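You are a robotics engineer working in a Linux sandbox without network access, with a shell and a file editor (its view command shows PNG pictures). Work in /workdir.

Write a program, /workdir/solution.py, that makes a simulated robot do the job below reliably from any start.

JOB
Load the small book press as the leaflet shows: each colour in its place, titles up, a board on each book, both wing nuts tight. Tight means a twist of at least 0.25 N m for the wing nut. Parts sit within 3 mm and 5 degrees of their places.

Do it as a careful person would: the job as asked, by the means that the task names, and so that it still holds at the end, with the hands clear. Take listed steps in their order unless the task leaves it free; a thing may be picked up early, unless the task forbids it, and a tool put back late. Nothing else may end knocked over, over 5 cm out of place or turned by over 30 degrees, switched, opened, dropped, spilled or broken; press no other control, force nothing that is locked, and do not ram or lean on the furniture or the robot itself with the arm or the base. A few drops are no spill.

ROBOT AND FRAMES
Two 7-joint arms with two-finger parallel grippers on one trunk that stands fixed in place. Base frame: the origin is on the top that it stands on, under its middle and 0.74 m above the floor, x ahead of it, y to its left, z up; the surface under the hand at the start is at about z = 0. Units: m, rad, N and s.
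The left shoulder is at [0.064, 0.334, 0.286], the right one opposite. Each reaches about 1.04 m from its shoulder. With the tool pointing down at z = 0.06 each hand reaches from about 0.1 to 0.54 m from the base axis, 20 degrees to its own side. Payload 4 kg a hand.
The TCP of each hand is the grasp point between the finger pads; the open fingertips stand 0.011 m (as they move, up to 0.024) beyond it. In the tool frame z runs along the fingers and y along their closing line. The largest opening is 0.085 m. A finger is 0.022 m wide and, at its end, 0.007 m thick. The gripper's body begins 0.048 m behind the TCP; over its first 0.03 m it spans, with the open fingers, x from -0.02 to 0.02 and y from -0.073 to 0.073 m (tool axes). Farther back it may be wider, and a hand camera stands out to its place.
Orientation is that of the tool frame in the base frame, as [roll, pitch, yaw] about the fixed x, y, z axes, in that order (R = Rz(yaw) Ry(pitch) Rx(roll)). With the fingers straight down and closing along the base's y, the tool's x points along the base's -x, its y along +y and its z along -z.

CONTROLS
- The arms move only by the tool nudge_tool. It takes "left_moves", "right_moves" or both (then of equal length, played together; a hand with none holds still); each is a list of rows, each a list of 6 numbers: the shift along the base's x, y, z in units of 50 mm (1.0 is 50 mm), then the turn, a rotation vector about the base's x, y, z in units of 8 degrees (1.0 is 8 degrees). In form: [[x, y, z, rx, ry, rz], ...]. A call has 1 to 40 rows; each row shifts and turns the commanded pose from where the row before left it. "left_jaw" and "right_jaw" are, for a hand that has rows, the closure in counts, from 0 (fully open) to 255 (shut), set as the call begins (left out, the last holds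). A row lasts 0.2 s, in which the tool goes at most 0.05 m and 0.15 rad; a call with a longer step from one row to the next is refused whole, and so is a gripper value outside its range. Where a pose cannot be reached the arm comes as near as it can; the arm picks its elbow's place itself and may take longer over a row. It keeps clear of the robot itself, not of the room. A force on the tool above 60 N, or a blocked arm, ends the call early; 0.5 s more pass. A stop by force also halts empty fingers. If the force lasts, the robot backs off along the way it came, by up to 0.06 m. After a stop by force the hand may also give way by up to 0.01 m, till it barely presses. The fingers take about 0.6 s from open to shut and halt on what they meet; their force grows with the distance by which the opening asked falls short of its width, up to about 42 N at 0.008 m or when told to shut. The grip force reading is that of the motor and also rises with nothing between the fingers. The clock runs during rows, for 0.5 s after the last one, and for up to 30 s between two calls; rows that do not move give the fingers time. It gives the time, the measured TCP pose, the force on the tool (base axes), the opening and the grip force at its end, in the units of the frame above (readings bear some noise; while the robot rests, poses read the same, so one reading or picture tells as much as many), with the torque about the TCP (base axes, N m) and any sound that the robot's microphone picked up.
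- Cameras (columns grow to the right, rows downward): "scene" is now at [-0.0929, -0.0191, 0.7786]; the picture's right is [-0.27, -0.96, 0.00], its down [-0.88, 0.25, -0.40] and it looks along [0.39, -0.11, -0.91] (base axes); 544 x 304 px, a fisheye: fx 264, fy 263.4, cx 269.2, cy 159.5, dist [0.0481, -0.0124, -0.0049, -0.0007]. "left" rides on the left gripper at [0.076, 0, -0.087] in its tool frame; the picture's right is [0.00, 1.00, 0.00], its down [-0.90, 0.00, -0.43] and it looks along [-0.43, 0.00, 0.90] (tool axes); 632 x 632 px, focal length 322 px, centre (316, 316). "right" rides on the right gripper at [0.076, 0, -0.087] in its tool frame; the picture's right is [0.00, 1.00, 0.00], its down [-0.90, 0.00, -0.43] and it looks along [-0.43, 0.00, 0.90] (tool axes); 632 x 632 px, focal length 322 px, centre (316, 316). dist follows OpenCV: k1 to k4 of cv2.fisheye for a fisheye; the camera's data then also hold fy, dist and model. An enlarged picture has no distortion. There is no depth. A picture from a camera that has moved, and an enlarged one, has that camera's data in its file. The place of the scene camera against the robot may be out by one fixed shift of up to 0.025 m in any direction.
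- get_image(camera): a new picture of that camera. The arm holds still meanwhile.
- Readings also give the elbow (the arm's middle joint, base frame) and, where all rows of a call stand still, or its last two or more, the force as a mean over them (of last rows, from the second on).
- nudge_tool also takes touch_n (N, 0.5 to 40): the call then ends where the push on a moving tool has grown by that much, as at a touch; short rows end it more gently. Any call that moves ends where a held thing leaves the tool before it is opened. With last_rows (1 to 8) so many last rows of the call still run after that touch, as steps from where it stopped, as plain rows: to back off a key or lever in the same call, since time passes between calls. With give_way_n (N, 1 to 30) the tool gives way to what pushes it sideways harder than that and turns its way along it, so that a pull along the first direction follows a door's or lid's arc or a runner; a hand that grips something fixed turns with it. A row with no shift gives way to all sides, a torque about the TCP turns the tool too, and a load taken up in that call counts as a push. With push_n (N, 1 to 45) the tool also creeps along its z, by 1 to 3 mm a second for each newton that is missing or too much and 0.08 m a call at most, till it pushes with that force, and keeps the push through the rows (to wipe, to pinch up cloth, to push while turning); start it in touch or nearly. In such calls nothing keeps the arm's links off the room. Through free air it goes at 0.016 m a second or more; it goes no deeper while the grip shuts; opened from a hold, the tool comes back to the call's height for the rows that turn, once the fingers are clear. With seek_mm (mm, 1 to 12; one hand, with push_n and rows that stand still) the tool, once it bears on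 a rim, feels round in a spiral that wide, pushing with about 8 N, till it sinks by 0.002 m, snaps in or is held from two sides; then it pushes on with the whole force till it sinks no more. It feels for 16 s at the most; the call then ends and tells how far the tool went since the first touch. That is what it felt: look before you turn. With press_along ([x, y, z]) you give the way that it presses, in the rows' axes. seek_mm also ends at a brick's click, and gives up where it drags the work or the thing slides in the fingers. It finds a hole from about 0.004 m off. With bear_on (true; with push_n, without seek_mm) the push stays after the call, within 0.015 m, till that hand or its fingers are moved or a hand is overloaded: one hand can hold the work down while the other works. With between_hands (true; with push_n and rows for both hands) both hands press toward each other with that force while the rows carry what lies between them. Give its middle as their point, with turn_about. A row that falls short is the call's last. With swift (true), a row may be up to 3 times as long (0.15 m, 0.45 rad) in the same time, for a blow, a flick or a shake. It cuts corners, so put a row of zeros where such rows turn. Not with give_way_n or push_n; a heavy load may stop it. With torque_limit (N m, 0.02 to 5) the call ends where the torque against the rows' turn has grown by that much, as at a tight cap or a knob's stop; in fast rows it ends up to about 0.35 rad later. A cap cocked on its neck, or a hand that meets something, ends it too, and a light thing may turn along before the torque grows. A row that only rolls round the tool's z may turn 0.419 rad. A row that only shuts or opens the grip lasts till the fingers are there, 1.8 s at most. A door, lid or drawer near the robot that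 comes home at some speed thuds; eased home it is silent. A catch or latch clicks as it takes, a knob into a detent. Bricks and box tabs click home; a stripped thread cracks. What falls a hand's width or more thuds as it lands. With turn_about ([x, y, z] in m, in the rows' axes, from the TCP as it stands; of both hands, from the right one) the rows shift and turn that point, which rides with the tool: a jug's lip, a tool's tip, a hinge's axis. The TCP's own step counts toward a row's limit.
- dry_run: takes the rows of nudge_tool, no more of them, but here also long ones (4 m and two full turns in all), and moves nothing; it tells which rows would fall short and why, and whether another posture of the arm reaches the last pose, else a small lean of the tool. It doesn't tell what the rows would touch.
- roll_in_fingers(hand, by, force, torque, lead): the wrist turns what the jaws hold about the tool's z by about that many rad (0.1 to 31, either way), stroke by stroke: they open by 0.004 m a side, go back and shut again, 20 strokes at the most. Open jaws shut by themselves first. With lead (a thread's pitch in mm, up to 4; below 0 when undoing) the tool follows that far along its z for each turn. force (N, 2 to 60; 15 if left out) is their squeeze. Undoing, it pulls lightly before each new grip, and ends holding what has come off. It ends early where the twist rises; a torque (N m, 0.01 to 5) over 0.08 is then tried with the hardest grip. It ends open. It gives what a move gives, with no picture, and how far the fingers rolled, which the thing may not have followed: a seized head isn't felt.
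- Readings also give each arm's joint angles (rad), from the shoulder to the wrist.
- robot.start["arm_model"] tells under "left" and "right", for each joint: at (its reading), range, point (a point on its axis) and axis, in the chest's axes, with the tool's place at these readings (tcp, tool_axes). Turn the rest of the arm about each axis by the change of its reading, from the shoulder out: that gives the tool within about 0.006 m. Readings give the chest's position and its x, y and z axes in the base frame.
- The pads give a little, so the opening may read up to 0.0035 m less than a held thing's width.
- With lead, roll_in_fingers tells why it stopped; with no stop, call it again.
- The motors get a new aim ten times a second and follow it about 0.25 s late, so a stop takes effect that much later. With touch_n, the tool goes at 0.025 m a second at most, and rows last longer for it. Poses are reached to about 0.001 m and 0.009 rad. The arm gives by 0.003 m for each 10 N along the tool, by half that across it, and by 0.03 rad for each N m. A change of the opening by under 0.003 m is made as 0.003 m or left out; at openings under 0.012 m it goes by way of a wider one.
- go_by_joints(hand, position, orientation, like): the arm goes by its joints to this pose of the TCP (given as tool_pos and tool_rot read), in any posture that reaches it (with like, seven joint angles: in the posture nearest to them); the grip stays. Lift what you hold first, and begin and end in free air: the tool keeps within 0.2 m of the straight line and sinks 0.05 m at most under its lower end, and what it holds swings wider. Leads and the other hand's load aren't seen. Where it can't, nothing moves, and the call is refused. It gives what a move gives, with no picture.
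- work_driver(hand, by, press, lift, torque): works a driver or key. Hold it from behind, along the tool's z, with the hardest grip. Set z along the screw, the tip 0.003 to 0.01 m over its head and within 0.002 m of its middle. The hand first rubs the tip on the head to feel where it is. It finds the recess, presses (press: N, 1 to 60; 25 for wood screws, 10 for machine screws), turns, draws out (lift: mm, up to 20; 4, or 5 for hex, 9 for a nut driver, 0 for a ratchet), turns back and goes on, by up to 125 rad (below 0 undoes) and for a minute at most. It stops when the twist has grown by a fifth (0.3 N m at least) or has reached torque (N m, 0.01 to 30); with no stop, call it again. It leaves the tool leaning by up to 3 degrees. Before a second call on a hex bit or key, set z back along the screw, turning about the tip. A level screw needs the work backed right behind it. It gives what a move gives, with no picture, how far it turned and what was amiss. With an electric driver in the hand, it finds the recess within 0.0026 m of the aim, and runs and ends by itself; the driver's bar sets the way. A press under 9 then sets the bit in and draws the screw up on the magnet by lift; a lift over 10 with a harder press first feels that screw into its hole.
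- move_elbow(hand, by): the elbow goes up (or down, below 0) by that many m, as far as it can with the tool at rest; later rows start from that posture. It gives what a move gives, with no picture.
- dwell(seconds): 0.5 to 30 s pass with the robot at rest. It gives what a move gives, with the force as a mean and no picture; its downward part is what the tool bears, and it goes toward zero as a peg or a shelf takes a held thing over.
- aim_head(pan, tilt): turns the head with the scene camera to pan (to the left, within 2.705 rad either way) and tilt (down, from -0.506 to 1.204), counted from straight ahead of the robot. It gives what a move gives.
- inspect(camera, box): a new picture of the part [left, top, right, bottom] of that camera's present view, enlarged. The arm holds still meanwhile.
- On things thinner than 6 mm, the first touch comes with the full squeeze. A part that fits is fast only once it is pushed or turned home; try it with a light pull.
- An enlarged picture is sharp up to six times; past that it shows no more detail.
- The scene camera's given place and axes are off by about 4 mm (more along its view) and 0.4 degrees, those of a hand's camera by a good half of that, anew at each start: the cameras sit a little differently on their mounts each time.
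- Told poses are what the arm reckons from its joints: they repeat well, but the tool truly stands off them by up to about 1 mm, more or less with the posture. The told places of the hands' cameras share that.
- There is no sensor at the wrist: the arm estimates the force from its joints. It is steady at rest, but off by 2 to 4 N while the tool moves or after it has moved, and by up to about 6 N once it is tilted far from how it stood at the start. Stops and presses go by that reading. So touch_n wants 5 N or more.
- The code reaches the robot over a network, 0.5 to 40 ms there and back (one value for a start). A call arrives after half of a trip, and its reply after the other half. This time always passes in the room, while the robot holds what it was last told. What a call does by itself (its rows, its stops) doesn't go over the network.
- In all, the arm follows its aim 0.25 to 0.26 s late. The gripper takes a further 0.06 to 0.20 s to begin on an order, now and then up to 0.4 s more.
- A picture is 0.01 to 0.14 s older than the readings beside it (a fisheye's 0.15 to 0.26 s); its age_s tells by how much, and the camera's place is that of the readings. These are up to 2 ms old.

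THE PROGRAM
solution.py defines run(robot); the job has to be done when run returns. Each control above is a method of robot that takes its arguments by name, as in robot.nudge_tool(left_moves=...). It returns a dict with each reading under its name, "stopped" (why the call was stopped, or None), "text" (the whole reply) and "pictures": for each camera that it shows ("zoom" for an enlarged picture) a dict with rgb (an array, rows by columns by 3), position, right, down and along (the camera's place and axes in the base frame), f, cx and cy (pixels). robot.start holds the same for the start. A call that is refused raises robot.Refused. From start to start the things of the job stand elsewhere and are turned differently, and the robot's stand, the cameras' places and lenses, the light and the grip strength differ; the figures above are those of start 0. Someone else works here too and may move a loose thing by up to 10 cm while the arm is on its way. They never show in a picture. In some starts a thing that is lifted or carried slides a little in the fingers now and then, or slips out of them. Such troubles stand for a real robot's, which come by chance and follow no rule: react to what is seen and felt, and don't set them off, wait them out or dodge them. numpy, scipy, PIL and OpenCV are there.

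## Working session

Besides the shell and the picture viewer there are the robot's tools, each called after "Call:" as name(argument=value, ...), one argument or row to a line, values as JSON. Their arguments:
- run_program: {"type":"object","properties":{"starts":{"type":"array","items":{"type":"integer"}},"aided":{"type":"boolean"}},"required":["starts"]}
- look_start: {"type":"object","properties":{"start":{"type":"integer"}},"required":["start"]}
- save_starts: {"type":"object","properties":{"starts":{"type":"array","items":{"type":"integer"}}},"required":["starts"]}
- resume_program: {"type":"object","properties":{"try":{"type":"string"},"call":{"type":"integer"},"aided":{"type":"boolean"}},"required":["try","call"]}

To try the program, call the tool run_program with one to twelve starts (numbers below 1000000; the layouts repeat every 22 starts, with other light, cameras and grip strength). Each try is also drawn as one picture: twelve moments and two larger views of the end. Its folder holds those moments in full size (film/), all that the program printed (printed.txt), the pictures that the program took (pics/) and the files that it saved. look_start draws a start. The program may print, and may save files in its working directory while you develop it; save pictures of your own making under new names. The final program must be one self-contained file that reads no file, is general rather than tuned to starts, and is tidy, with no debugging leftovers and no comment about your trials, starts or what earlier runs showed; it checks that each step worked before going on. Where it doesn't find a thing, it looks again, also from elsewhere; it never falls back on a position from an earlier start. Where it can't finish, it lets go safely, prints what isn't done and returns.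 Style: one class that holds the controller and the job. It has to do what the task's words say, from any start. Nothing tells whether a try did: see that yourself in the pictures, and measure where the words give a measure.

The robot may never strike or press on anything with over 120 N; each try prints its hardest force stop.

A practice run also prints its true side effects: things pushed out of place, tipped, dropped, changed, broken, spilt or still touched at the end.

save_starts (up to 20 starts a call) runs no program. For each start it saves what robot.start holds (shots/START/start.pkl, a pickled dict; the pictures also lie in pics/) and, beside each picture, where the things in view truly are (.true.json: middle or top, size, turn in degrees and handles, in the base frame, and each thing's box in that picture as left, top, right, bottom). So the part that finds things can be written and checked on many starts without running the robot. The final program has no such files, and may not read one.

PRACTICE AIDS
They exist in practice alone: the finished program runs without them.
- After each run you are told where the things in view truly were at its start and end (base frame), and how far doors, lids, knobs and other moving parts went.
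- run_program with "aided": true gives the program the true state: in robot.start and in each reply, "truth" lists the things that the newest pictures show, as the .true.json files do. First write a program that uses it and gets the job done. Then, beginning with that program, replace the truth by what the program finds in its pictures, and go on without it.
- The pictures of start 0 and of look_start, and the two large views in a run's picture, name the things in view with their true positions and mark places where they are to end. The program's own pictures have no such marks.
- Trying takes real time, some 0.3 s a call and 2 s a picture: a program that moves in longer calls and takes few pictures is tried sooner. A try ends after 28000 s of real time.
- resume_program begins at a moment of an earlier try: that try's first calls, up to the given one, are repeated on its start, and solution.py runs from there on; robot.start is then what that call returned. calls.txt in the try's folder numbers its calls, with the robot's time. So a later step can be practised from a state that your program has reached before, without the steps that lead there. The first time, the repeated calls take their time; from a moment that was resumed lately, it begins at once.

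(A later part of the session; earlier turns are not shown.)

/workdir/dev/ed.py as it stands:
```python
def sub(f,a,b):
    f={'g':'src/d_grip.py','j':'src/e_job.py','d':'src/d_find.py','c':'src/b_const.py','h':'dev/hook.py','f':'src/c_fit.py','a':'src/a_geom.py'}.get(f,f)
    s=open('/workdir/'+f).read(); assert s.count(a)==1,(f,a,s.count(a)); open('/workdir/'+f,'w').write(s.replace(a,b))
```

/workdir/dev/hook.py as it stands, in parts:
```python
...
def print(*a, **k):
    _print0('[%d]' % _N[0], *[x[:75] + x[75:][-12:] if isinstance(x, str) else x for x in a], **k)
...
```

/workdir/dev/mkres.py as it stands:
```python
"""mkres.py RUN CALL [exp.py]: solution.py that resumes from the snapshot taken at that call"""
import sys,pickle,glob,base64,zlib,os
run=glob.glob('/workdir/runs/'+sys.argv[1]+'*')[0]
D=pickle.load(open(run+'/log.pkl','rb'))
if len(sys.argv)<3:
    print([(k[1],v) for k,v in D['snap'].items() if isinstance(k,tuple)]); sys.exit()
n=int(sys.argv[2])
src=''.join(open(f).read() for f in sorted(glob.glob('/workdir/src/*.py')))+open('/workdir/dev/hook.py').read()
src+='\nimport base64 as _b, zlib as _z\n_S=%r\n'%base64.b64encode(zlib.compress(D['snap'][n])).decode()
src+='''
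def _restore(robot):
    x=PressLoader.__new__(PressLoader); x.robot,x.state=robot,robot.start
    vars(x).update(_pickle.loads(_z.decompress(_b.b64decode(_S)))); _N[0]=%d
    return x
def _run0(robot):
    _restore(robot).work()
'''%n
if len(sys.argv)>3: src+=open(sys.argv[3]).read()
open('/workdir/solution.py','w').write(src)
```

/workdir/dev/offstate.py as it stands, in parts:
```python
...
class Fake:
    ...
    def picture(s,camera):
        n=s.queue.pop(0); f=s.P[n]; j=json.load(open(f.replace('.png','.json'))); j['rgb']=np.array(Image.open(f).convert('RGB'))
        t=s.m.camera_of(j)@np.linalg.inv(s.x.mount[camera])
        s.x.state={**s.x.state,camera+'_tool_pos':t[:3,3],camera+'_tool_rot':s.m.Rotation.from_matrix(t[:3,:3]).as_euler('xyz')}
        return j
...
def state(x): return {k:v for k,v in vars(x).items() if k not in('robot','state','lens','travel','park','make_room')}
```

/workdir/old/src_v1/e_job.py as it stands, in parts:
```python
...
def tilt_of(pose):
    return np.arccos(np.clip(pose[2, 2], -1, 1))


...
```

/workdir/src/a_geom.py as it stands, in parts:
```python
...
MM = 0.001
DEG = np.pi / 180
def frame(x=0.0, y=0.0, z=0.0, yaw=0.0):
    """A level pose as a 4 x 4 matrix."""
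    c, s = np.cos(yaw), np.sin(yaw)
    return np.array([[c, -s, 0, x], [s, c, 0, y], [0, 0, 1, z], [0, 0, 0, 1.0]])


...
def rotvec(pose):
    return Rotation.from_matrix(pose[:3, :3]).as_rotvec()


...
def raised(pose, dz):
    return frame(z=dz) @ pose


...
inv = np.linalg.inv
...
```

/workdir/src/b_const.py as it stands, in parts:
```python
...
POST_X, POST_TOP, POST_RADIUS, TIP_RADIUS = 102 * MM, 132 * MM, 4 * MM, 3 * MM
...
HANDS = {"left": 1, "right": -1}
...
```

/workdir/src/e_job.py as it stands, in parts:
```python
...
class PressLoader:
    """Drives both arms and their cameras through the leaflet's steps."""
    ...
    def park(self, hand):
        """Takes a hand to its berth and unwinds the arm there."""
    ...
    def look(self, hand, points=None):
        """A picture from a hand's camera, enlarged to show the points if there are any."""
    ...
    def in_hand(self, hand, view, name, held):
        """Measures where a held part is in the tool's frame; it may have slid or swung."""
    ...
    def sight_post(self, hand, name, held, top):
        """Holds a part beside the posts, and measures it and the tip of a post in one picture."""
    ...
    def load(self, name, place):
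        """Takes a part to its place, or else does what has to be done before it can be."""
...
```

```bash
cd /workdir && cat > dev/beamstat.py <<'E'
import pickle,numpy as np,sys,glob
np.set_printoptions(precision=1,suppress=True,linewidth=200)
rows=[]
for f in sorted(glob.glob('runs/0[5-9]*/log.pkl')):
    try: D=pickle.load(open(f,'rb'))
    except Exception: continue
    L=D['log']
    for i,(n,name,a,r) in enumerate(L):
        if name=='nudge_tool' and a.get('touch_n')==10 and not isinstance(r,str):
            h='right' if 'right_moves' in a else 'left'; m=np.array(a[h+'_moves'])*50
            if 0.030<r[h+'_grip_width']<0.036 and -36<m[:,2].sum()<-28 and L[i-1][2].get('touch_n')==7 and i+1<len(L):
                p=L[i-1][3]; q=L[i+1][3]
                if isinstance(q,str): continue
                rows.append((f[5:17],n,bool(r['stopped']),(r[h+'_tool_pos'][2]-p[h+'_tool_pos'][2])*1e3,(q[h+'_tool_pos'][2]-p[h+'_tool_pos'][2])*1e3,np.array(p[h+'_contact_force']),np.array(r[h+'_contact_force']),np.degrees(r[h+'_tool_rot'][2])))
print(len(rows))
for r in rows:
    if r[2] or r[4]>-31: print(*[np.round(x,1) if not isinstance(x,(str,bool)) else x for x in r])
print(np.percentile([np.hypot(*r[6][:2]) for r in rows],[50,75,90,100]),np.percentile([r[6][2] for r in rows],[50,75,90,100]))
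E
python3 dev/beamstat.py
```

```text
72
052_start77/ 377 True -31.7 -31.8 [-0.7 -2.4 -2.4] [ 0.5 -0.6  1.6] 27.4
052_start79/ 346 True -10.0 -10.0 [1.4 1.  2.4] [1.2 1.2 1.2] 94.6
053_start92/ 535 False -30.9 -30.9 [-1.6  0.7  0.1] [-1.9 -1.4  3. ] -23.1
067_start108 381 True -25.5 -36.0 [-0.5 -1.  -0.6] [-0.8  0.3 -0.9] 24.7
067_start113 348 False -30.5 -30.9 [ 0.6  1.4 -0.9] [0.1 0.1 6.4] 142.9
070_start127 371 False -30.9 -31.0 [-1.5 -0.6  1.4] [-0.2 -1.3  6.1] 6.8
082_start188 326 True -11.8 -11.8 [1.1 0.6 3.4] [2. 2. 0.] 36.5
[1.5 2.1 2.8 4.4] [0.4 2.  4.3 7.2]
```

```bash
cd /workdir && python3 - <<'E'
import sys; sys.path.insert(0,'dev')
from ed import sub
sub('j','''    def sight_post(self, hand, name, held, top):
        """Holds a part beside the posts, and measures it and the tip of a post in one picture."""
''','''    def sight_post(self, hand, name, held, top):
        """Holds a part beside the posts, and measures it and the tip of a post in one picture.
        Tells the press's pose, that post's place in it, and the part's pose in the tool's frame."""
''')
sub('j','''        return found.pose, held

''','''        return found.pose, frame(side * POST_X), held

    def swung(self, hand, name, held):
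        """Whether the beam has tipped in the fingers, as it does with little force if one hole misses its post."""
        return name == "beam" and tilt_of(inv(held) @ self.in_hand(hand, self.look(hand), name, held)) > 1.2 * DEG

''')
sub('j','''        for _ in range(3):
            press, held = self.sight_post(hand, name, held, top)
''','''        for skew in (0, 0.6, -0.6, 0, 1.2, -1.2):  # feels for the post that is not in the picture
            press, post, held = self.sight_post(hand, name, held, top)
            press = press @ post @ frame(yaw=skew * DEG) @ inv(post)
''')
sub('j','''raised(goal, -5.5 * MM)) < 2 * MM:''','''raised(goal, -5.5 * MM)) < 2 * MM and not self.swung(hand, name, held):''')
E
cat > dev/exp_beam.py <<'E'
_ih=PressLoader.in_hand
def _in_hand(self,hand,view,name,held):
    r=_ih(self,hand,view,name,held)
    if _sys._getframe(1).f_code.co_name=='swung':
        print('swing %.2f'%(tilt_of(inv(held)@r)/DEG),np.round(rotvec(inv(held)@r)/DEG,1),'F',self.state[hand+'_contact_force'],'T',self.state[hand+'_wrist_torque'])
    return r
PressLoader.in_hand=_in_hand
def _run0(robot):
    x=_restore(robot)
    try: x.load(*x.todo[0])
    except Failed as e: print('failed',e)
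    x.errand=None
    for h in HANDS: x.park(h)
E
python3 dev/mkres.py 082_start188 | tr ')' '\n' | tail -12 | tr '\n' ' '; python3 dev/mkres.py 082_start188 305 dev/exp_beam.py || true; grep -n "def thread" -A24 src/e_job.py
```

```text
, (285, 'load' , (306, 'load' , (327, 'recover' , (328, 'recover' , (348, 'load' , (385, 'load' , (409, 'load' , (432, 'load' , (497, 'load' , (561, 'close' , (828, 'close' ] 600:    def thread(self, hand, name, held, place):
601-        """Lowers the beam, a collar or a nut over the posts as far as it slides; tells where it then is."""
602-        top = raised(place, POST_TOP - place[2, 3])
603-        for skew in (0, 0.6, -0.6, 0, 1.2, -1.2):  # feels for the post that is not in the picture
604-            press, post, held = self.sight_post(hand, name, held, top)
605-            press = press @ post @ frame(yaw=skew * DEG) @ inv(post)
606-            goal = press @ top @ inv(held)
607-            self.move(hand, raised(goal, 8 * MM))
608-            holes = carry(held, [[side * POST_X * (name == "beam"), 0, 0] for side in (-1, 1)])
609-            self.settle(hand, raised(goal, 3 * MM), holes, 0.4 * MM)
610-            if self.lower(hand, raised(goal, -5.5 * MM)) < 2 * MM and not self.swung(hand, name, held):
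611-                break
612-        else:
613-            raise Failed(f"the {name} does not go over the post")
614-        if name == "nut":
615-            depth = 11 * MM - self.lower(hand, raised(goal, -11 * MM), force=6)
616-            return raised(press @ top, -depth)
617-        goal = press @ place @ inv(held)
618-        self.lower(hand, raised(goal, 3 * MM), 3 * MM, 10)
619-        if self.lower(hand, raised(goal, -2 * MM)) > 8 * MM or not self.holds(hand, self.errand.width):
620-            raise Failed(f"the {name} did not come down to its place")
621-        return press @ place
622-
623-    def press_home(self, hand):
624-        """Presses the beam onto both stacks with shut fingers, since it may hang tilted on the posts."""Traceback (most recent call last):
  File "/workdir/dev/mkres.py", line 9, in <module>
    src+='\nimport base64 as _b, zlib as _z\n_S=%r\n'%base64.b64encode(zlib.compress(D['snap'][n])).decode()
                                                                                     ~~~~~~~~~^^^
KeyError: 305
```

```bash
cd /workdir && ls && md5sum solution.py old/*.py && wc -l src/*.py && cat dev/exp_beam.py && cat dev/mkres.py
```

```text
__pycache__
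build.sh
chaos.sh
dev
old
pics
runs
shots
solution.py
src
start0
4e5f0cac963f5549d31a5e241236803f  solution.py
36b7839dbeb8530af28b7a18bca22a0f  old/c_fit_before_ridge.py
3b34c6bceb9c2ec1f7c067ca27b72dd9  old/final_0500.py
4989ccce674d05f3a0ba1e9b0ca5c6a8  old/final_0610.py
1bd8584061ea8400349aa95ade852013  old/final_0640.py
3ba4d6f485853cd1b01ab2e3c9056bbb  old/final_a.py
0b42975595ea69412d7b54b42b4fc95d  old/final_b.py
8cbc60458379438b7109129c40c6bc1a  old/final_c.py
4e5f0cac963f5549d31a5e241236803f  old/final_d.py
b75b4dc2d8279227ee143651ef20c3eb  old/sol_072.py
e9f1605675f43c775dcaf5a538516c68  old/sol_before_wrap.py
   70 src/a_geom.py
   71 src/b_const.py
  143 src/c_fit.py
  511 src/d_find.py
  169 src/d_grip.py
  902 src/e_job.py
 1866 total
_ih=PressLoader.in_hand
def _in_hand(self,hand,view,name,held):
    r=_ih(self,hand,view,name,held)
    if _sys._getframe(1).f_code.co_name=='swung':
        print('swing %.2f'%(tilt_of(inv(held)@r)/DEG),np.round(rotvec(inv(held)@r)/DEG,1),'F',self.state[hand+'_contact_force'],'T',self.state[hand+'_wrist_torque'])
    return r
PressLoader.in_hand=_in_hand
def _run0(robot):
    x=_restore(robot)
    try: x.load(*x.todo[0])
    except Failed as e: print('failed',e)
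    x.errand=None
    for h in HANDS: x.park(h)
"""mkres.py RUN CALL [exp.py]: solution.py that resumes from the snapshot taken at that call"""
import sys,pickle,glob,base64,zlib,os
run=glob.glob('/workdir/runs/'+sys.argv[1]+'*')[0]
D=pickle.load(open(run+'/log.pkl','rb'))
if len(sys.argv)<3:
    print([(k[1],v) for k,v in D['snap'].items() if isinstance(k,tuple)]); sys.exit()
n=int(sys.argv[2])
src=''.join(open(f).read() for f in sorted(glob.glob('/workdir/src/*.py')))+open('/workdir/dev/hook.py').read()
src+='\nimport base64 as _b, zlib as _z\n_S=%r\n'%base64.b64encode(zlib.compress(D['snap'][n])).decode()
src+='''
def _restore(robot):
    x=PressLoader.__new__(PressLoader); x.robot,x.state=robot,robot.start
    vars(x).update(_pickle.loads(_z.decompress(_b.b64decode(_S)))); _N[0]=%d
    return x
def _run0(robot):
    _restore(robot).work()
'''%n
if len(sys.argv)>3: src+=open(sys.argv[3]).read()
open('/workdir/solution.py','w').write(src)
```

```bash
cd /workdir && cat src/e_job.py | head -520
```

```text
# ---------------------------------------------------------------- the job

class Failed(Exception):
    """A step that did not work; the text says what was wrong."""


def errand_of(hand, name, opening=0.0, width=0.0):
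    """What a hand is in the middle of; origin is where it took the part that it holds."""
    return SimpleNamespace(hand=hand, name=name, opening=opening, width=width, origin=None)


def camera_of(picture):
    pose = frame(*picture["position"])
    axes = np.array([picture["right"], picture["down"], picture["along"]])
    pose[:3, :3] = Rotation.from_matrix(axes.T).as_matrix()
    return pose


def in_units(rows):
    """Rows given in m and rad, as the robot takes them."""
    return (np.array(rows) / np.repeat([0.05, 8 * DEG], 3)).tolist()


def without(items, item):
    return [each for each in items if each is not item]


def other_than(hand):
    return next(each for each in HANDS if each != hand)


class PressLoader:
    """Drives both arms and their cameras through the leaflet's steps."""

    def __init__(self, robot):
        self.robot, self.state = robot, robot.start
        self.lens = robot.start["pictures"]
        self.aim = {hand: self.tool(hand) for hand in HANDS}  # the commanded poses
        self.mount = {hand: inv(self.tool(hand)) @ camera_of(self.lens[hand]) for hand in HANDS}
        self.mend = {hand: np.eye(4) for hand in HANDS}  # how each camera truly sits on its mount
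        self.cast = {hand: np.zeros(2, np.float32) for hand in HANDS}
        self.press = {}  # its pose as each arm reckons it
        self.area = None  # the corners of the rectangle in which the press and the parts were found
        self.spots = []  # where a part may be put down, and the room there: the first places and the trays' middles
        self.loose = []  # the parts that have been seen lying about
        self.last_hunt = np.zeros(2)  # where a lost part was last looked for
        self.missed = []  # those that a close look did not bear out
        self.blocked = []  # the grips at which a finger met something
        self.clutter = np.zeros((0, 3))  # points of other things that have been seen to stand near the trays
        self.todo, self.loaded = list(places()), []
        self.tries = Counter()
        self.errand = None  # what a hand is in the middle of
        self.tight = False  # both nuts have been felt to be so
        self.square = False  # the boards under the beam have been seen in their places
        self.ended = False

    # ------------------------------------------------------------ readings and moves

    def tool(self, hand):
        pose = frame(*self.state[f"{hand}_tool_pos"])
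        pose[:3, :3] = Rotation.from_euler("xyz", self.state[f"{hand}_tool_rot"]).as_matrix()
        return pose

    def width(self, hand):
        return self.state[f"{hand}_grip_width"]

    def holds(self, hand, width):
        return width - 4.5 * MM < self.width(hand) < width + 2 * MM

    def roll(self, hand):
        """The wrist's roll, counted on past half a turn."""
        joint = -HANDS[hand] * self.state[f"{hand}_joint angles"][6]
        return joint + wrap(wrist_roll(hand, self.tool(hand)) - joint)

    def winding(self, hand):
        """How far the shoulder has turned away from where the arm points, as it does bit by bit."""
        return abs(HANDS[hand] * self.state[f"{hand}_joint angles"][0] + bearing(hand, self.tool(hand)))

    def torque(self, hand, rolls=()):
        """The torque about the upright: the present reading, or the mean of those after small rolls."""
        readings = []
        for roll in rolls:
            self.nudge(hand, [[0, 0, 0, 0, 0, roll]])
            readings.append(self.torque(hand))
        return np.mean(readings) if readings else self.state[f"{hand}_wrist_torque"][2]

    def nudge(self, hand, rows, opening=None, **options):
        """Plays rows given in m and rad; tells whether they ran to their end."""
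        if opening is not None:
            options[f"{hand}_jaw"] = int(np.clip(round((1 - opening / OPEN) * 255), 0, 255))
        for first in range(0, len(rows), 40):
            batch = np.array(rows[first:first + 40], float)
            self.state = self.robot.nudge_tool(**{f"{hand}_moves": in_units(batch)}, **options)
            if self.state["stopped"]:
                self.aim[hand] = self.tool(hand)
                return False
            for row in batch:
                aim = self.aim[hand]
                self.aim[hand] = screw(aim[:3, 3] + row[:3], row[3:]) @ screw([0, 0, 0], rotvec(aim))
        return True

    def rows_to(self, hand, goals, stride, swing=0.12):
        """Rows along straight lines through the goals; the wrist turns the way that its range allows."""
        rows, start = [], self.aim[hand]
        heading = self.roll(hand) + bearing(hand, start)
        for goal in goals:
            turn = wrist_roll(hand, goal) + bearing(hand, goal) - heading
            first, last = lean_and_yaw(start), lean_and_yaw(goal)
            last[2] = first[2] + turn + wrap(last[2] - first[2] - turn)
            shift = goal[:3, 3] - start[:3, 3]
            n = int(max(np.linalg.norm(shift) / stride, np.linalg.norm(last - first) / swing)) + 1
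            poses = [screw([0, 0, 0], [x, y, 0]) @ frame(yaw=yaw) for x, y, yaw in np.linspace(first, last, n + 1)]
            rows += [np.r_[shift / n, rotvec(b @ inv(a))] for a, b in zip(poses, poses[1:])] + [np.zeros(6)]
            start, heading = goal, heading + turn
        return rows

    def move(self, hand, *goals, opening=None, stride=0.03):
        """Moves through free air."""
        self.nudge(hand, self.rows_to(hand, goals, stride), opening)
        self.aim[hand] = self.tool(hand)
        error = inv(goals[-1]) @ self.tool(hand)
        if self.state["stopped"] or np.linalg.norm(error[:3, 3]) > 6 * MM or angle_of(error) > 0.06:
            raise Failed(f"the {hand} hand did not get to its aim ({self.state['stopped'] or 'out of reach'})")

    def lower(self, hand, goal, stride=1 * MM, force=7):
        """Goes down to the goal or to a touch; tells how far above the goal it ended."""
        self.nudge(hand, self.rows_to(hand, [goal], stride), touch_n=force)
        return self.tool(hand)[2, 3] - goal[2, 3]

    def descend(self, hand, goal):
        """Goes over the goal and feels its way down to it."""
        self.move(hand, raised(goal, self.aim[hand][2, 3] - goal[2, 3]))
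        if self.lower(hand, goal, 5 * MM, 10) > 3 * MM or self.state["stopped"]:
            raise Failed(f"the {hand} hand was stopped on its way down")

    def travel(self, hand, goal, opening=None):
        """Goes straight up, over everything, and straight down to the goal."""
        up, over = overhead(self.aim[hand]), overhead(goal)
        self.move(hand, up, over, opening=opening)
        if over[2, 3] > goal[2, 3] + 1 * MM:
            self.descend(hand, goal)

    def reaches(self, hand, *goals):
        """Whether the arm could travel to the goals, one after the other."""
        stops = [overhead(self.aim[hand])] + [pose for goal in goals for pose in (overhead(goal), goal, overhead(goal))]
        rows = [row for row in self.rows_to(hand, stops, 0.25, 0.8) if row.any()]
        try:
            reply = self.robot.dry_run(**{f"{hand}_moves": in_units(rows)})
        except self.robot.Refused:
            return False
        return not any("fall short" in key for key in reply)

    def settle(self, hand, goal, points, within):
        """Corrects the pose until points of the tool's frame are within a distance of their aims."""
        for _ in range(5):
            if np.linalg.norm((carry(self.tool(hand), points) - carry(goal, points))[:, :2], axis=1).max() < within:
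                return
            self.aim[hand] = self.tool(hand)
            self.move(hand, goal)

    def spin(self, hand, angle, step, **options):
        """Rolls the tool about its own axis, clockwise as seen from above."""
        n = int(np.ceil(abs(angle) / step))
        row = np.r_[np.zeros(3), self.aim[hand][:3, 2] * angle / n]
        return self.nudge(hand, [row] * n + [np.zeros(6)], **options)

    def jaws(self, hand, opening):
        self.nudge(hand, np.zeros((3, 6)), opening)

    def release(self, hand, opening):
        """Opens the fingers and draws the hand straight up."""
        self.jaws(hand, opening)
        self.move(hand, raised(self.aim[hand], min(LOOK_HEIGHT, max(0, 0.2 - self.aim[hand][2, 3]))), stride=0.02)

    def berth(self, hand):
        """Where a hand waits: on its own side of the press, over its tray."""
        return frame(0.35, self.press[hand][1, 3] + 0.33 * HANDS[hand], 0.25) @ DOWN

    def park(self, hand):
        """Takes a hand to its berth and unwinds the arm there."""
        goal = self.berth(hand)
        if np.linalg.norm(self.tool(hand) - goal) > 0.05:
            self.travel(hand, goal, OPEN)
        if self.winding(hand) > 0.4:
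            heading = HANDS[hand] * bearing(hand, goal)
            with suppress(self.robot.Refused):
                self.state = self.robot.go_by_joints(
                    hand=hand, position=goal[:3, 3].tolist(), orientation=[np.pi, 0, 0],
                    like=[-heading, 0.1, 0, 1.95, 0, 1.1, heading])
                self.aim[hand] = self.tool(hand)

    def make_room(self, hand):
        """Readies a hand for work: the other one is out of the way, and its own arm not wound up."""
        self.park(other_than(hand))
        if self.winding(hand) > 1:
            self.park(hand)

    # ------------------------------------------------------------ seeing

    def look(self, hand, points=None):
        """A picture from a hand's camera, enlarged to show the points if there are any."""
        if points is None:
            picture = self.robot.get_image(camera=hand)["pictures"][hand]
        else:
            lens, side = self.lens[hand], len(self.lens[hand]["rgb"])
            seen = carry(inv(self.tool(hand) @ self.mount[hand] @ self.mend[hand]), points)
            uv = np.clip([lens["cx"], lens["cy"]] + lens["f"] * seen[:, :2] / np.maximum(seen[:, 2:], 0.01), 0, side)
            half = int(np.clip(np.ptp(uv, axis=0).max() / 2 + 12, side / 12 + 1, side / 2))
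            u, v = np.clip((uv.min(0) + uv.max(0)) / 2, half, side - half).astype(int).tolist()
            picture = self.robot.inspect(camera=hand, box=[u - half, v - half, u + half, v + half])["pictures"]["zoom"]
        view = SimpleNamespace(image=picture["rgb"].astype(np.float32), camera=camera_of(picture) @ self.mend[hand],
                               f=picture["f"], centre=np.array([picture["cx"], picture["cy"]]) - 0.5,
                               clear=np.ones(picture["rgb"].shape[:2], bool), blurred={}, cast=self.cast[hand])
        for box in hand_corners(round(self.width(hand), 3))[:-2]:
            hide(view, carry(self.tool(hand), box))
        return view

    def look_at(self, hand, name, pose):
        return self.look(hand, box_of(pose, size_of(name) + [0.02, 0.02, 0]))

    def orbit(self, hand, point, points, rolls=(-2.1, 0, 2.1), aside=0.096):
        """Pictures of the points from several sides, with the camera so far aside from over a point."""
        self.make_room(hand)
        views = []
        for roll in rolls:
            over = pointing_down(hand, [*point[:2], CARRY_HEIGHT], roll)
            self.travel(hand, pointing_down(hand, carry(over, [aside - self.mount[hand][0, 3], 0, 0]), roll), OPEN)
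            views.append(self.look(hand, points))
        return views

    def fit_press(self, views, pose, reach=4 * MM):
        return fit(views, pose, press_model(self.loaded), [0.008, 0.008, 0.0007, 0.002, 0.002, 0.06], reach)

    def see_press(self, hand, views):
        """The press's pose as the pictures show it."""
        found = self.fit_press(views, self.press[hand])
        if found.support < SURE:
            raise Failed("the press is not where it was")
        if apart(found.pose @ frame(POST_X), self.press[hand] @ frame(POST_X)) > 1.5 * MM:
            change = level(found.pose) @ inv(self.press[hand])
            self.press = {each: change @ self.press[each] for each in HANDS}
        return found.pose

    def find_press(self):
        """Looks over the table from several places until the press shows."""
        for hand, y in (("left", 0.05), ("right", -0.15), ("left", 0.3), ("right", -0.4)):
            other = other_than(hand)
            self.travel(other, frame(0.33, np.clip(y + 0.45 * HANDS[other], -0.55, 0.55), 0.31) @ DOWN, OPEN)
            self.travel(hand, frame(0.33, y, 0.31) @ DOWN, OPEN)
            view = self.look(hand)
            for score, pose in search(view, press_stencil(not self.loaded), 0.0, [0.35, y], [0.2, 0.3], 3):
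                found = self.fit_press([view], pose, 6 * MM)
                if score > (0.15 if self.loaded else 0.35) and found.support > 0.6:
                    self.press = {each: frame(*found.pose[:2, 3], 0, yaw_of(found.pose)) for each in HANDS}
                    return
        raise Failed("the press is nowhere to be seen")

    def calibrate(self, hand, press):
        """Finds how the camera sits on the hand, and its colour cast, from the paper patches of a press
        whose pose is roughly known. Tells that pose as this arm reckons it."""
        patches = np.vstack([corners(*PATCH * 0.6, BASE[2], x=side * STACK_X) for side in (-1, 1)])
        views = self.orbit(hand, press[:2, 3], carry(press, patches), (-2.1, -0.7, 0.7, 2.1))
        found = fit(views, press, patches_model, [0.01, 0.01, 0.001, 0.002, 0.002, 0.1], 25 * MM,
                    mount_freedom=[0.002] * 3 + [0.003] * 3)
        if found.support < 0.6:
            raise Failed("the press is not where it was seen")
        self.mend[hand] = self.mend[hand] @ found.mend
        paper = grid(np.array([-55, -42, -30, 30, 42, 55]) * MM, np.array([-25, -10, 5]) * MM, BASE[2])
        tints = np.vstack([tint(view, colours_at(view, found.pose, paper)[0]) for view in views])
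        self.cast[hand] = (self.cast[hand] + np.median(tints, 0) - PAPER_TINT).astype(np.float32)
        return level(found.pose)

    # ------------------------------------------------------------ keeping track of the loose parts

    def missing(self, name):
        return sum(each == name for each, _ in self.todo) - sum(part.name == name for part in self.loose)

    def beyond(self, points):
        """How far points lie outside the area of the work."""
        return np.abs(np.clip(points[..., :2], *self.area) - points[..., :2]).max(-1)

    def believable(self, part):
        """Whether a part could lie there: near the work, not in the press's load, and not where one
        has been looked for in vain before."""
        middle, press = middle_of(part.name, part.pose), self.press["left"]
        load = [SimpleNamespace(name=name, pose=press @ place) for name, place in self.loaded]
        return ((self.area is None or self.beyond(middle) < 0.12)
                and gaps(press, BASE, middle[None])[0] > 0 and not any(overlap(part, each) for each in load)
                and sum(each.name == part.name and overlap(part, each) for each in self.missed) < 2)

    def wanted(self, part, besides=()):
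        """Whether a sighting could be one of the parts that are still unaccounted for."""
        return (self.missing(part.name) > sum(each.name == part.name for each in besides) and self.believable(part)
                and not any(overlap(part, each) for each in [*self.loose, *besides]))

    def survey(self, names):
        """Looks over both trays, and then closely at whatever may be a missing part."""
        guesses = []
        for hand in HANDS:
            self.park(hand)
        for hand in HANDS:
            view = self.look(hand)
            guesses += [SimpleNamespace(name=name, pose=pose, score=score, hand=hand) for name in names
                        for score, pose in search(view, part_stencil(name), TRAY_FLOOR, [0.35, view.camera[1, 3]],
                                                  [0.16, 0.25], 10 if name == "board" else 5)]
        parts = []
        for guess in sorted(guesses, key=lambda guess: -guess.score):
            if self.wanted(guess, [part for part in parts if part.merit > CERTAIN]):
                view = self.look_at(guess.hand, guess.name, guess.pose)
                freedom = [0.005, 0.005, 0.002, 0.01, 0.01, 0.15]
                parts.append(measure_lying(view, guess.name, guess.pose, freedom, 3 * MM, CERTAIN))
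        for part in sorted(parts, key=lambda part: -part.merit):
            if part.merit > SURE and part.support > 0.6 and self.wanted(part):
                self.loose.append(part)

    def hunt(self, name, point):
        """Looks from several sides for a part that may lie, lean or stand anyhow near a point."""
        point, half = np.clip(point[:2], *self.area), 0.12 if name == "beam" else 0.11
        self.last_hunt = point
        hand = self.hands_for(point)[0]
        views = self.orbit(hand, point, corners(half + 0.03, half + 0.03, 0.02, *point))
        tops = [box_of(pose, size)[:, 2].max() for pose, size in self.solids(hand, posts=False)
                if gaps(pose, size, np.r_[point, pose[2, 3]][None])[0] < half]
        floors = [TRAY_FLOOR] + list(np.unique(np.round(np.array(tops) / 0.008)) * 0.008)
        ways = [(rest, TRAY_FLOOR) for rest in RESTS[kind_of(name)][1:]] + [((0, 0), floor) for floor in floors]
        guesses = [guess for (rest, floor), view in product(ways, views)
                   for guess in search(view, part_stencil(name, rest), floor, point, half, 6 if name == "board" else 2)]
        parts = []
        for _, pose in sorted(guesses, key=lambda guess: -guess[0]):
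            guess = SimpleNamespace(name=name, pose=pose)
            if len(parts) < 60 and not any(part.merit > 0.7 and overlap(guess, part) for part in parts):
                parts.append(measure(views, name, pose, [0.01, 0.01, 0.01, 0.25, 0.25, 0.25], 7 * MM))
        checked = [part for part in self.loose if part.name == name]
        for part in sorted(parts, key=lambda part: -part.merit):
            if (part.merit > SURE and self.missing(name) > 0 and self.believable(part)
                    and not any(overlap(part, each) for each in checked)):
                checked.append(part)
                self.check_sighting(hand, name, part.pose)

    def check_sighting(self, hand, name, pose):
        """Looks closely at what may be a lost part. If it is one, it outranks older sightings in its place."""
        views = self.orbit(hand, np.clip(pose[:2, 3], *self.area), box_of(pose, size_of(name) + 0.01), (1, -1))
        starts = [pose @ turned(name, *turn) for turn in product((0, -9, 9), repeat=2)]
        if name == "nut":
            starts += nut_by_colour(views, pose)
        part = max((measure(views, name, start, [0.005, 0.005, 0.005, 0.1, 0.1, 0.1], 3 * MM) for start in starts),
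                   key=lambda each: each.support)
        if part.support > CERTAIN and part.merit > SURE:
            self.loose = [each for each in self.loose if not overlap(part, each)] + [part]
            if self.beyond(box_of(part.pose, size_of(name))).max() > TRAY_MARGIN:
                self.see_clutter(hand, part)

    def see_clutter(self, hand, part):
        """Notes what stands around a part that has strayed from its tray, so that the hand keeps off it."""
        middle, half = middle_of(part.name, part.pose)[:2], min(size_of(part.name).max() / 2 + 0.05, 0.13)
        views = self.orbit(hand, np.clip(middle, *self.area), corners(half, half, 0.02, *middle), aside=0.03)
        points = relief(views, middle, half)
        points = points[(points[:, 2] > TRAY_RIM) & (self.beyond(points) > TRAY_MARGIN)]
        for pose, size in self.solids(hand):
            points = points[gaps(pose, size, points) > 3 * MM]
        columns = np.linspace(points * [1, 1, 0], points, 12).reshape(-1, 3)
        self.clutter = np.unique(np.round(np.vstack([self.clutter, columns]) / (1.5 * MM)), axis=0) * 1.5 * MM

    def locate(self, name):
        """The loose parts of a name, the highest first; they are looked for if none is known."""
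        if not any(part.name == name for part in self.loose):
            self.survey([name])
        low, high = self.area
        points = low + np.array(list(product(np.linspace(0, 1, 3), np.linspace(0, 1, 6)))) * (high - low)
        for point in sorted(points, key=lambda point: np.linalg.norm(point - self.last_hunt)):
            if not any(part.name == name for part in self.loose):
                self.hunt(name, point)
        parts = [part for part in self.loose if part.name == name]
        if not parts:
            self.missed = []
            raise Failed(f"the {name} is nowhere to be seen")
        return sorted(parts, key=lambda part: -round(middle_of(name, part.pose)[2] / 0.006))

    # ------------------------------------------------------------ choosing a grip

    def hands_for(self, point):
        return sorted(HANDS, key=lambda hand: HANDS[hand] * (self.press[hand][1, 3] - point[1]))

    def solids(self, hand, but=None, posts=True):
        """The press, its load and the loose parts, as boxes with their poses."""
        press = self.press[hand]
        solids = [(press, BASE), (press @ frame(0, FENCE_Y, BASE[2]), FENCE)]
        solids += [(press @ frame(side * POST_X), np.array([7 * MM, 7 * MM, POST_TOP])) for side in (-1, 1) if posts]
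        solids += [(press @ place, size_of(name)) for name, place in self.loaded]
        return solids + [(part.pose, size_of(part.name)) for part in without(self.loose, but)]

    def obstacles(self, hand, but=None):
        return np.vstack([cloud(pose, size) for pose, size in self.solids(hand, but)] + [self.clutter])

    def covered(self, name, pose):
        """Whether a loose part lies on a part in this pose."""
        size = size_of(name)
        return any(middle_of(each.name, each.pose)[2] > middle_of(name, pose)[2] + 4 * MM
                   and gaps(raised(pose, 6 * MM), size, cloud(each.pose, size_of(each.name))).min() < -1 * MM
                   for each in self.loose)

    def effort(self, hand, tool):
        """What a pose costs the arm, and for reaching out to the other hand or to where other things may stand."""
        cost, axis = strain(hand, tool), carry(tool, [[0, 0, 0], [0, 0, -WRIST_BACK]])
        if cost >= NO_WAY or min(HANDS[hand] * (axis[:, 1] - self.berth(other_than(hand))[1, 3])) < HAND_ROOM:
            return 2 * NO_WAY
        points = carry(tool, hand_corners(OPEN)).reshape(-1, 3)
        excess = (self.beyond(points) - np.minimum(0.07 + 0.7 * points[:, 2], 0.17)).max()
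        return cost + strain(hand, overhead(tool)) + max(0, excess) / 0.015

    def plan(self, hand, part, goals, exact):
        """Chooses a grip on a part and one of the goals for it, which come with their costs."""
        if self.covered(part.name, part.pose):
            return None
        points = self.obstacles(hand, part)
        goals = [goal for goal in goals if exact or gaps(goal[0], size_of(part.name), points).min() > 4 * MM]
        options = []
        for grip in grips(kind_of(part.name)):
            take = part.pose @ grip.pose
            cost = grip.awkward + self.effort(hand, take) if grip.exact or not exact else NO_WAY
            if cost < NO_WAY and not any(apart(take, each) < 0.045 and abs(take[:3, 1] @ each[:3, 1]) > 0.9
                                         for each in self.blocked):
                cost += crowding(take, grip.width, floor_of(part.name, part.pose), points)
                options += [(cost + extra + self.effort(hand, goal @ grip.pose), grip, goal)
                            for goal, extra in goals if cost < NO_WAY]
        queue = [(cost, number, False) for number, (cost, _, _) in enumerate(options) if cost < NO_WAY]
        heapq.heapify(queue)
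        refusals = 0
        while queue and queue[0][0] < NO_WAY and refusals < 12:
            cost, number, complete = heapq.heappop(queue)
            _, grip, goal = options[number]
            if not complete:
                cost += crowding(goal @ grip.pose, grip.width, floor_of(part.name, goal), points)
                heapq.heappush(queue, (cost, number, True))
                continue
            self.make_room(hand)
            if self.reaches(hand, part.pose @ grip.pose, goal @ grip.pose):
                return SimpleNamespace(hand=hand, part=part, grip=grip, goal=goal)
            refusals += 1
        return None

    # ------------------------------------------------------------ taking a part

    def confirm(self, hand, part, least):
        """Measures a part from close by, and forgets it if it is not there."""
        view = self.look_at(hand, part.name, part.pose)
        found = measure_lying(view, part.name, part.pose, [0.005, 0.005, 0.001, 0.007, 0.007, 0.1], 4 * MM, least)
        if found.support < least:
            self.loose, self.missed = without(self.loose, part), self.missed + [part]
            raise Failed(f"the {part.name} is not where it was seen")
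        change = inv(part.pose) @ found.pose
        part.pose = level(found.pose) if tilt_of(found.pose) < 1.5 * DEG else found.pose
        return change

    def take(self, plan):
        """Grips a part and tells where it is in the tool's frame, or nothing if it needs a new plan."""
        hand, part, grip = plan.hand, plan.part, plan.grip
        opening = min(grip.width + 10 * MM, OPEN)
        self.errand = errand_of(hand, part.name, opening, grip.width)
        self.blocked.append(part.pose @ grip.pose)  # unless the hand gets there
        self.travel(hand, raised(self.blocked[-1], LOOK_HEIGHT), opening)
        self.blocked.pop()
        if angle_of(self.confirm(hand, part, CERTAIN)) > 12 * DEG:
            self.errand = None
            return None
        goal = part.pose @ grip.pose
        self.move(hand, raised(goal, LOOK_HEIGHT))
        short = self.lower(hand, goal, 4 * MM)
        propped = self.state["stopped"] and short > 1.5 * MM  # a finger stands on something, such as a tray's rim
        if np.linalg.norm(self.confirm(hand, part, SURE)[:3, 3]) > 4 * MM:
            raise Failed(f"the {part.name} has shifted")
        if propped:
            growth = fingertip(grip.width) - fingertip(opening)
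            if short + growth > size_of(part.name)[2] - TIP_RISE[kind_of(part.name)] - 2.5 * MM:
                self.blocked.append(goal)
                raise Failed(f"the fingers met something beside the {part.name}")
            self.move(hand, raised(self.tool(hand), growth))
        self.jaws(hand, grip.width - 10 * MM)
        self.loose = without(self.loose, part)
        if not self.holds(hand, grip.width):
            if propped:
                self.blocked.append(goal)
            raise Failed(f"the {part.name} is not in the fingers")
        self.errand.origin = self.tool(hand)
        held = inv(self.tool(hand)) @ part.pose
        return frame(y=-carry(held @ grip.pose, [0, 0, fingertip(grip.width)])[1]) @ held

    def in_hand(self, hand, view, name, held):
        """Measures where a held part is in the tool's frame; it may have slid or swung."""
        tool, closing = self.tool(hand), np.abs(held[1, :2])
        swivel = {"nut": 0.1, "collar": 1e-6}.get(name, 0.03)
        freedom = np.r_[0.005 - 0.002 * closing, 0.002, 0.012 + 0.04 * closing, swivel]
        found = best_fit([view], name, [tool @ slip for slip in slips_of(held, self.width(hand))], freedom, 3 * MM)
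        if found.support < SURE:
            raise Failed(f"the {name} does not show in the fingers")
        hide(view, box_of(found.pose, size_of(name)))
        return inv(tool) @ found.pose

    def put_down(self, hand, goal):
        """Lays what a hand holds on the table or in a tray, and draws the fingers out along their length."""
        self.travel(hand, raised(goal, 0.05))
        self.lower(hand, raised(goal, -3 * MM), 2 * MM)
        self.errand.origin = None
        self.jaws(hand, self.errand.opening)
        self.move(hand, self.aim[hand] @ frame(z=-0.025), stride=5 * MM)

    def free_spots(self, hand, part, rests):
        """Poses in which a part could be laid down, with their costs."""
        spots = [spot for spot, room in self.spots if np.all(room[:2] > size_of(part.name)[:2] - 5 * MM)
                 and all(apart(spot, each.pose) > 0.035 for each in without(self.loose, part))]
        spots.sort(key=lambda spot: apart(spot, part.pose))
        for spot, rest, yaw in product(spots[:3], rests, range(0, 360, 30)):
            pose = level(spot) @ frame(yaw=yaw * DEG) @ resting(part.name, *rest)
            outward = pose[:2, 3] - SHOULDER[:2] * [1, HANDS[hand]]
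            facing_arm = abs(pose[:2, 2] @ outward) / np.linalg.norm(outward)
            changed = apart(pose, part.pose) > 0.02 or angle_of(inv(pose) @ part.pose) > 20 * DEG
            if changed and self.beyond(box_of(pose, size_of(part.name))).max() < TRAY_MARGIN:
                yield pose, 3 * apart(spot, part.pose) + 0.5 * (yaw % 180 != 0) + 2 * facing_arm
```

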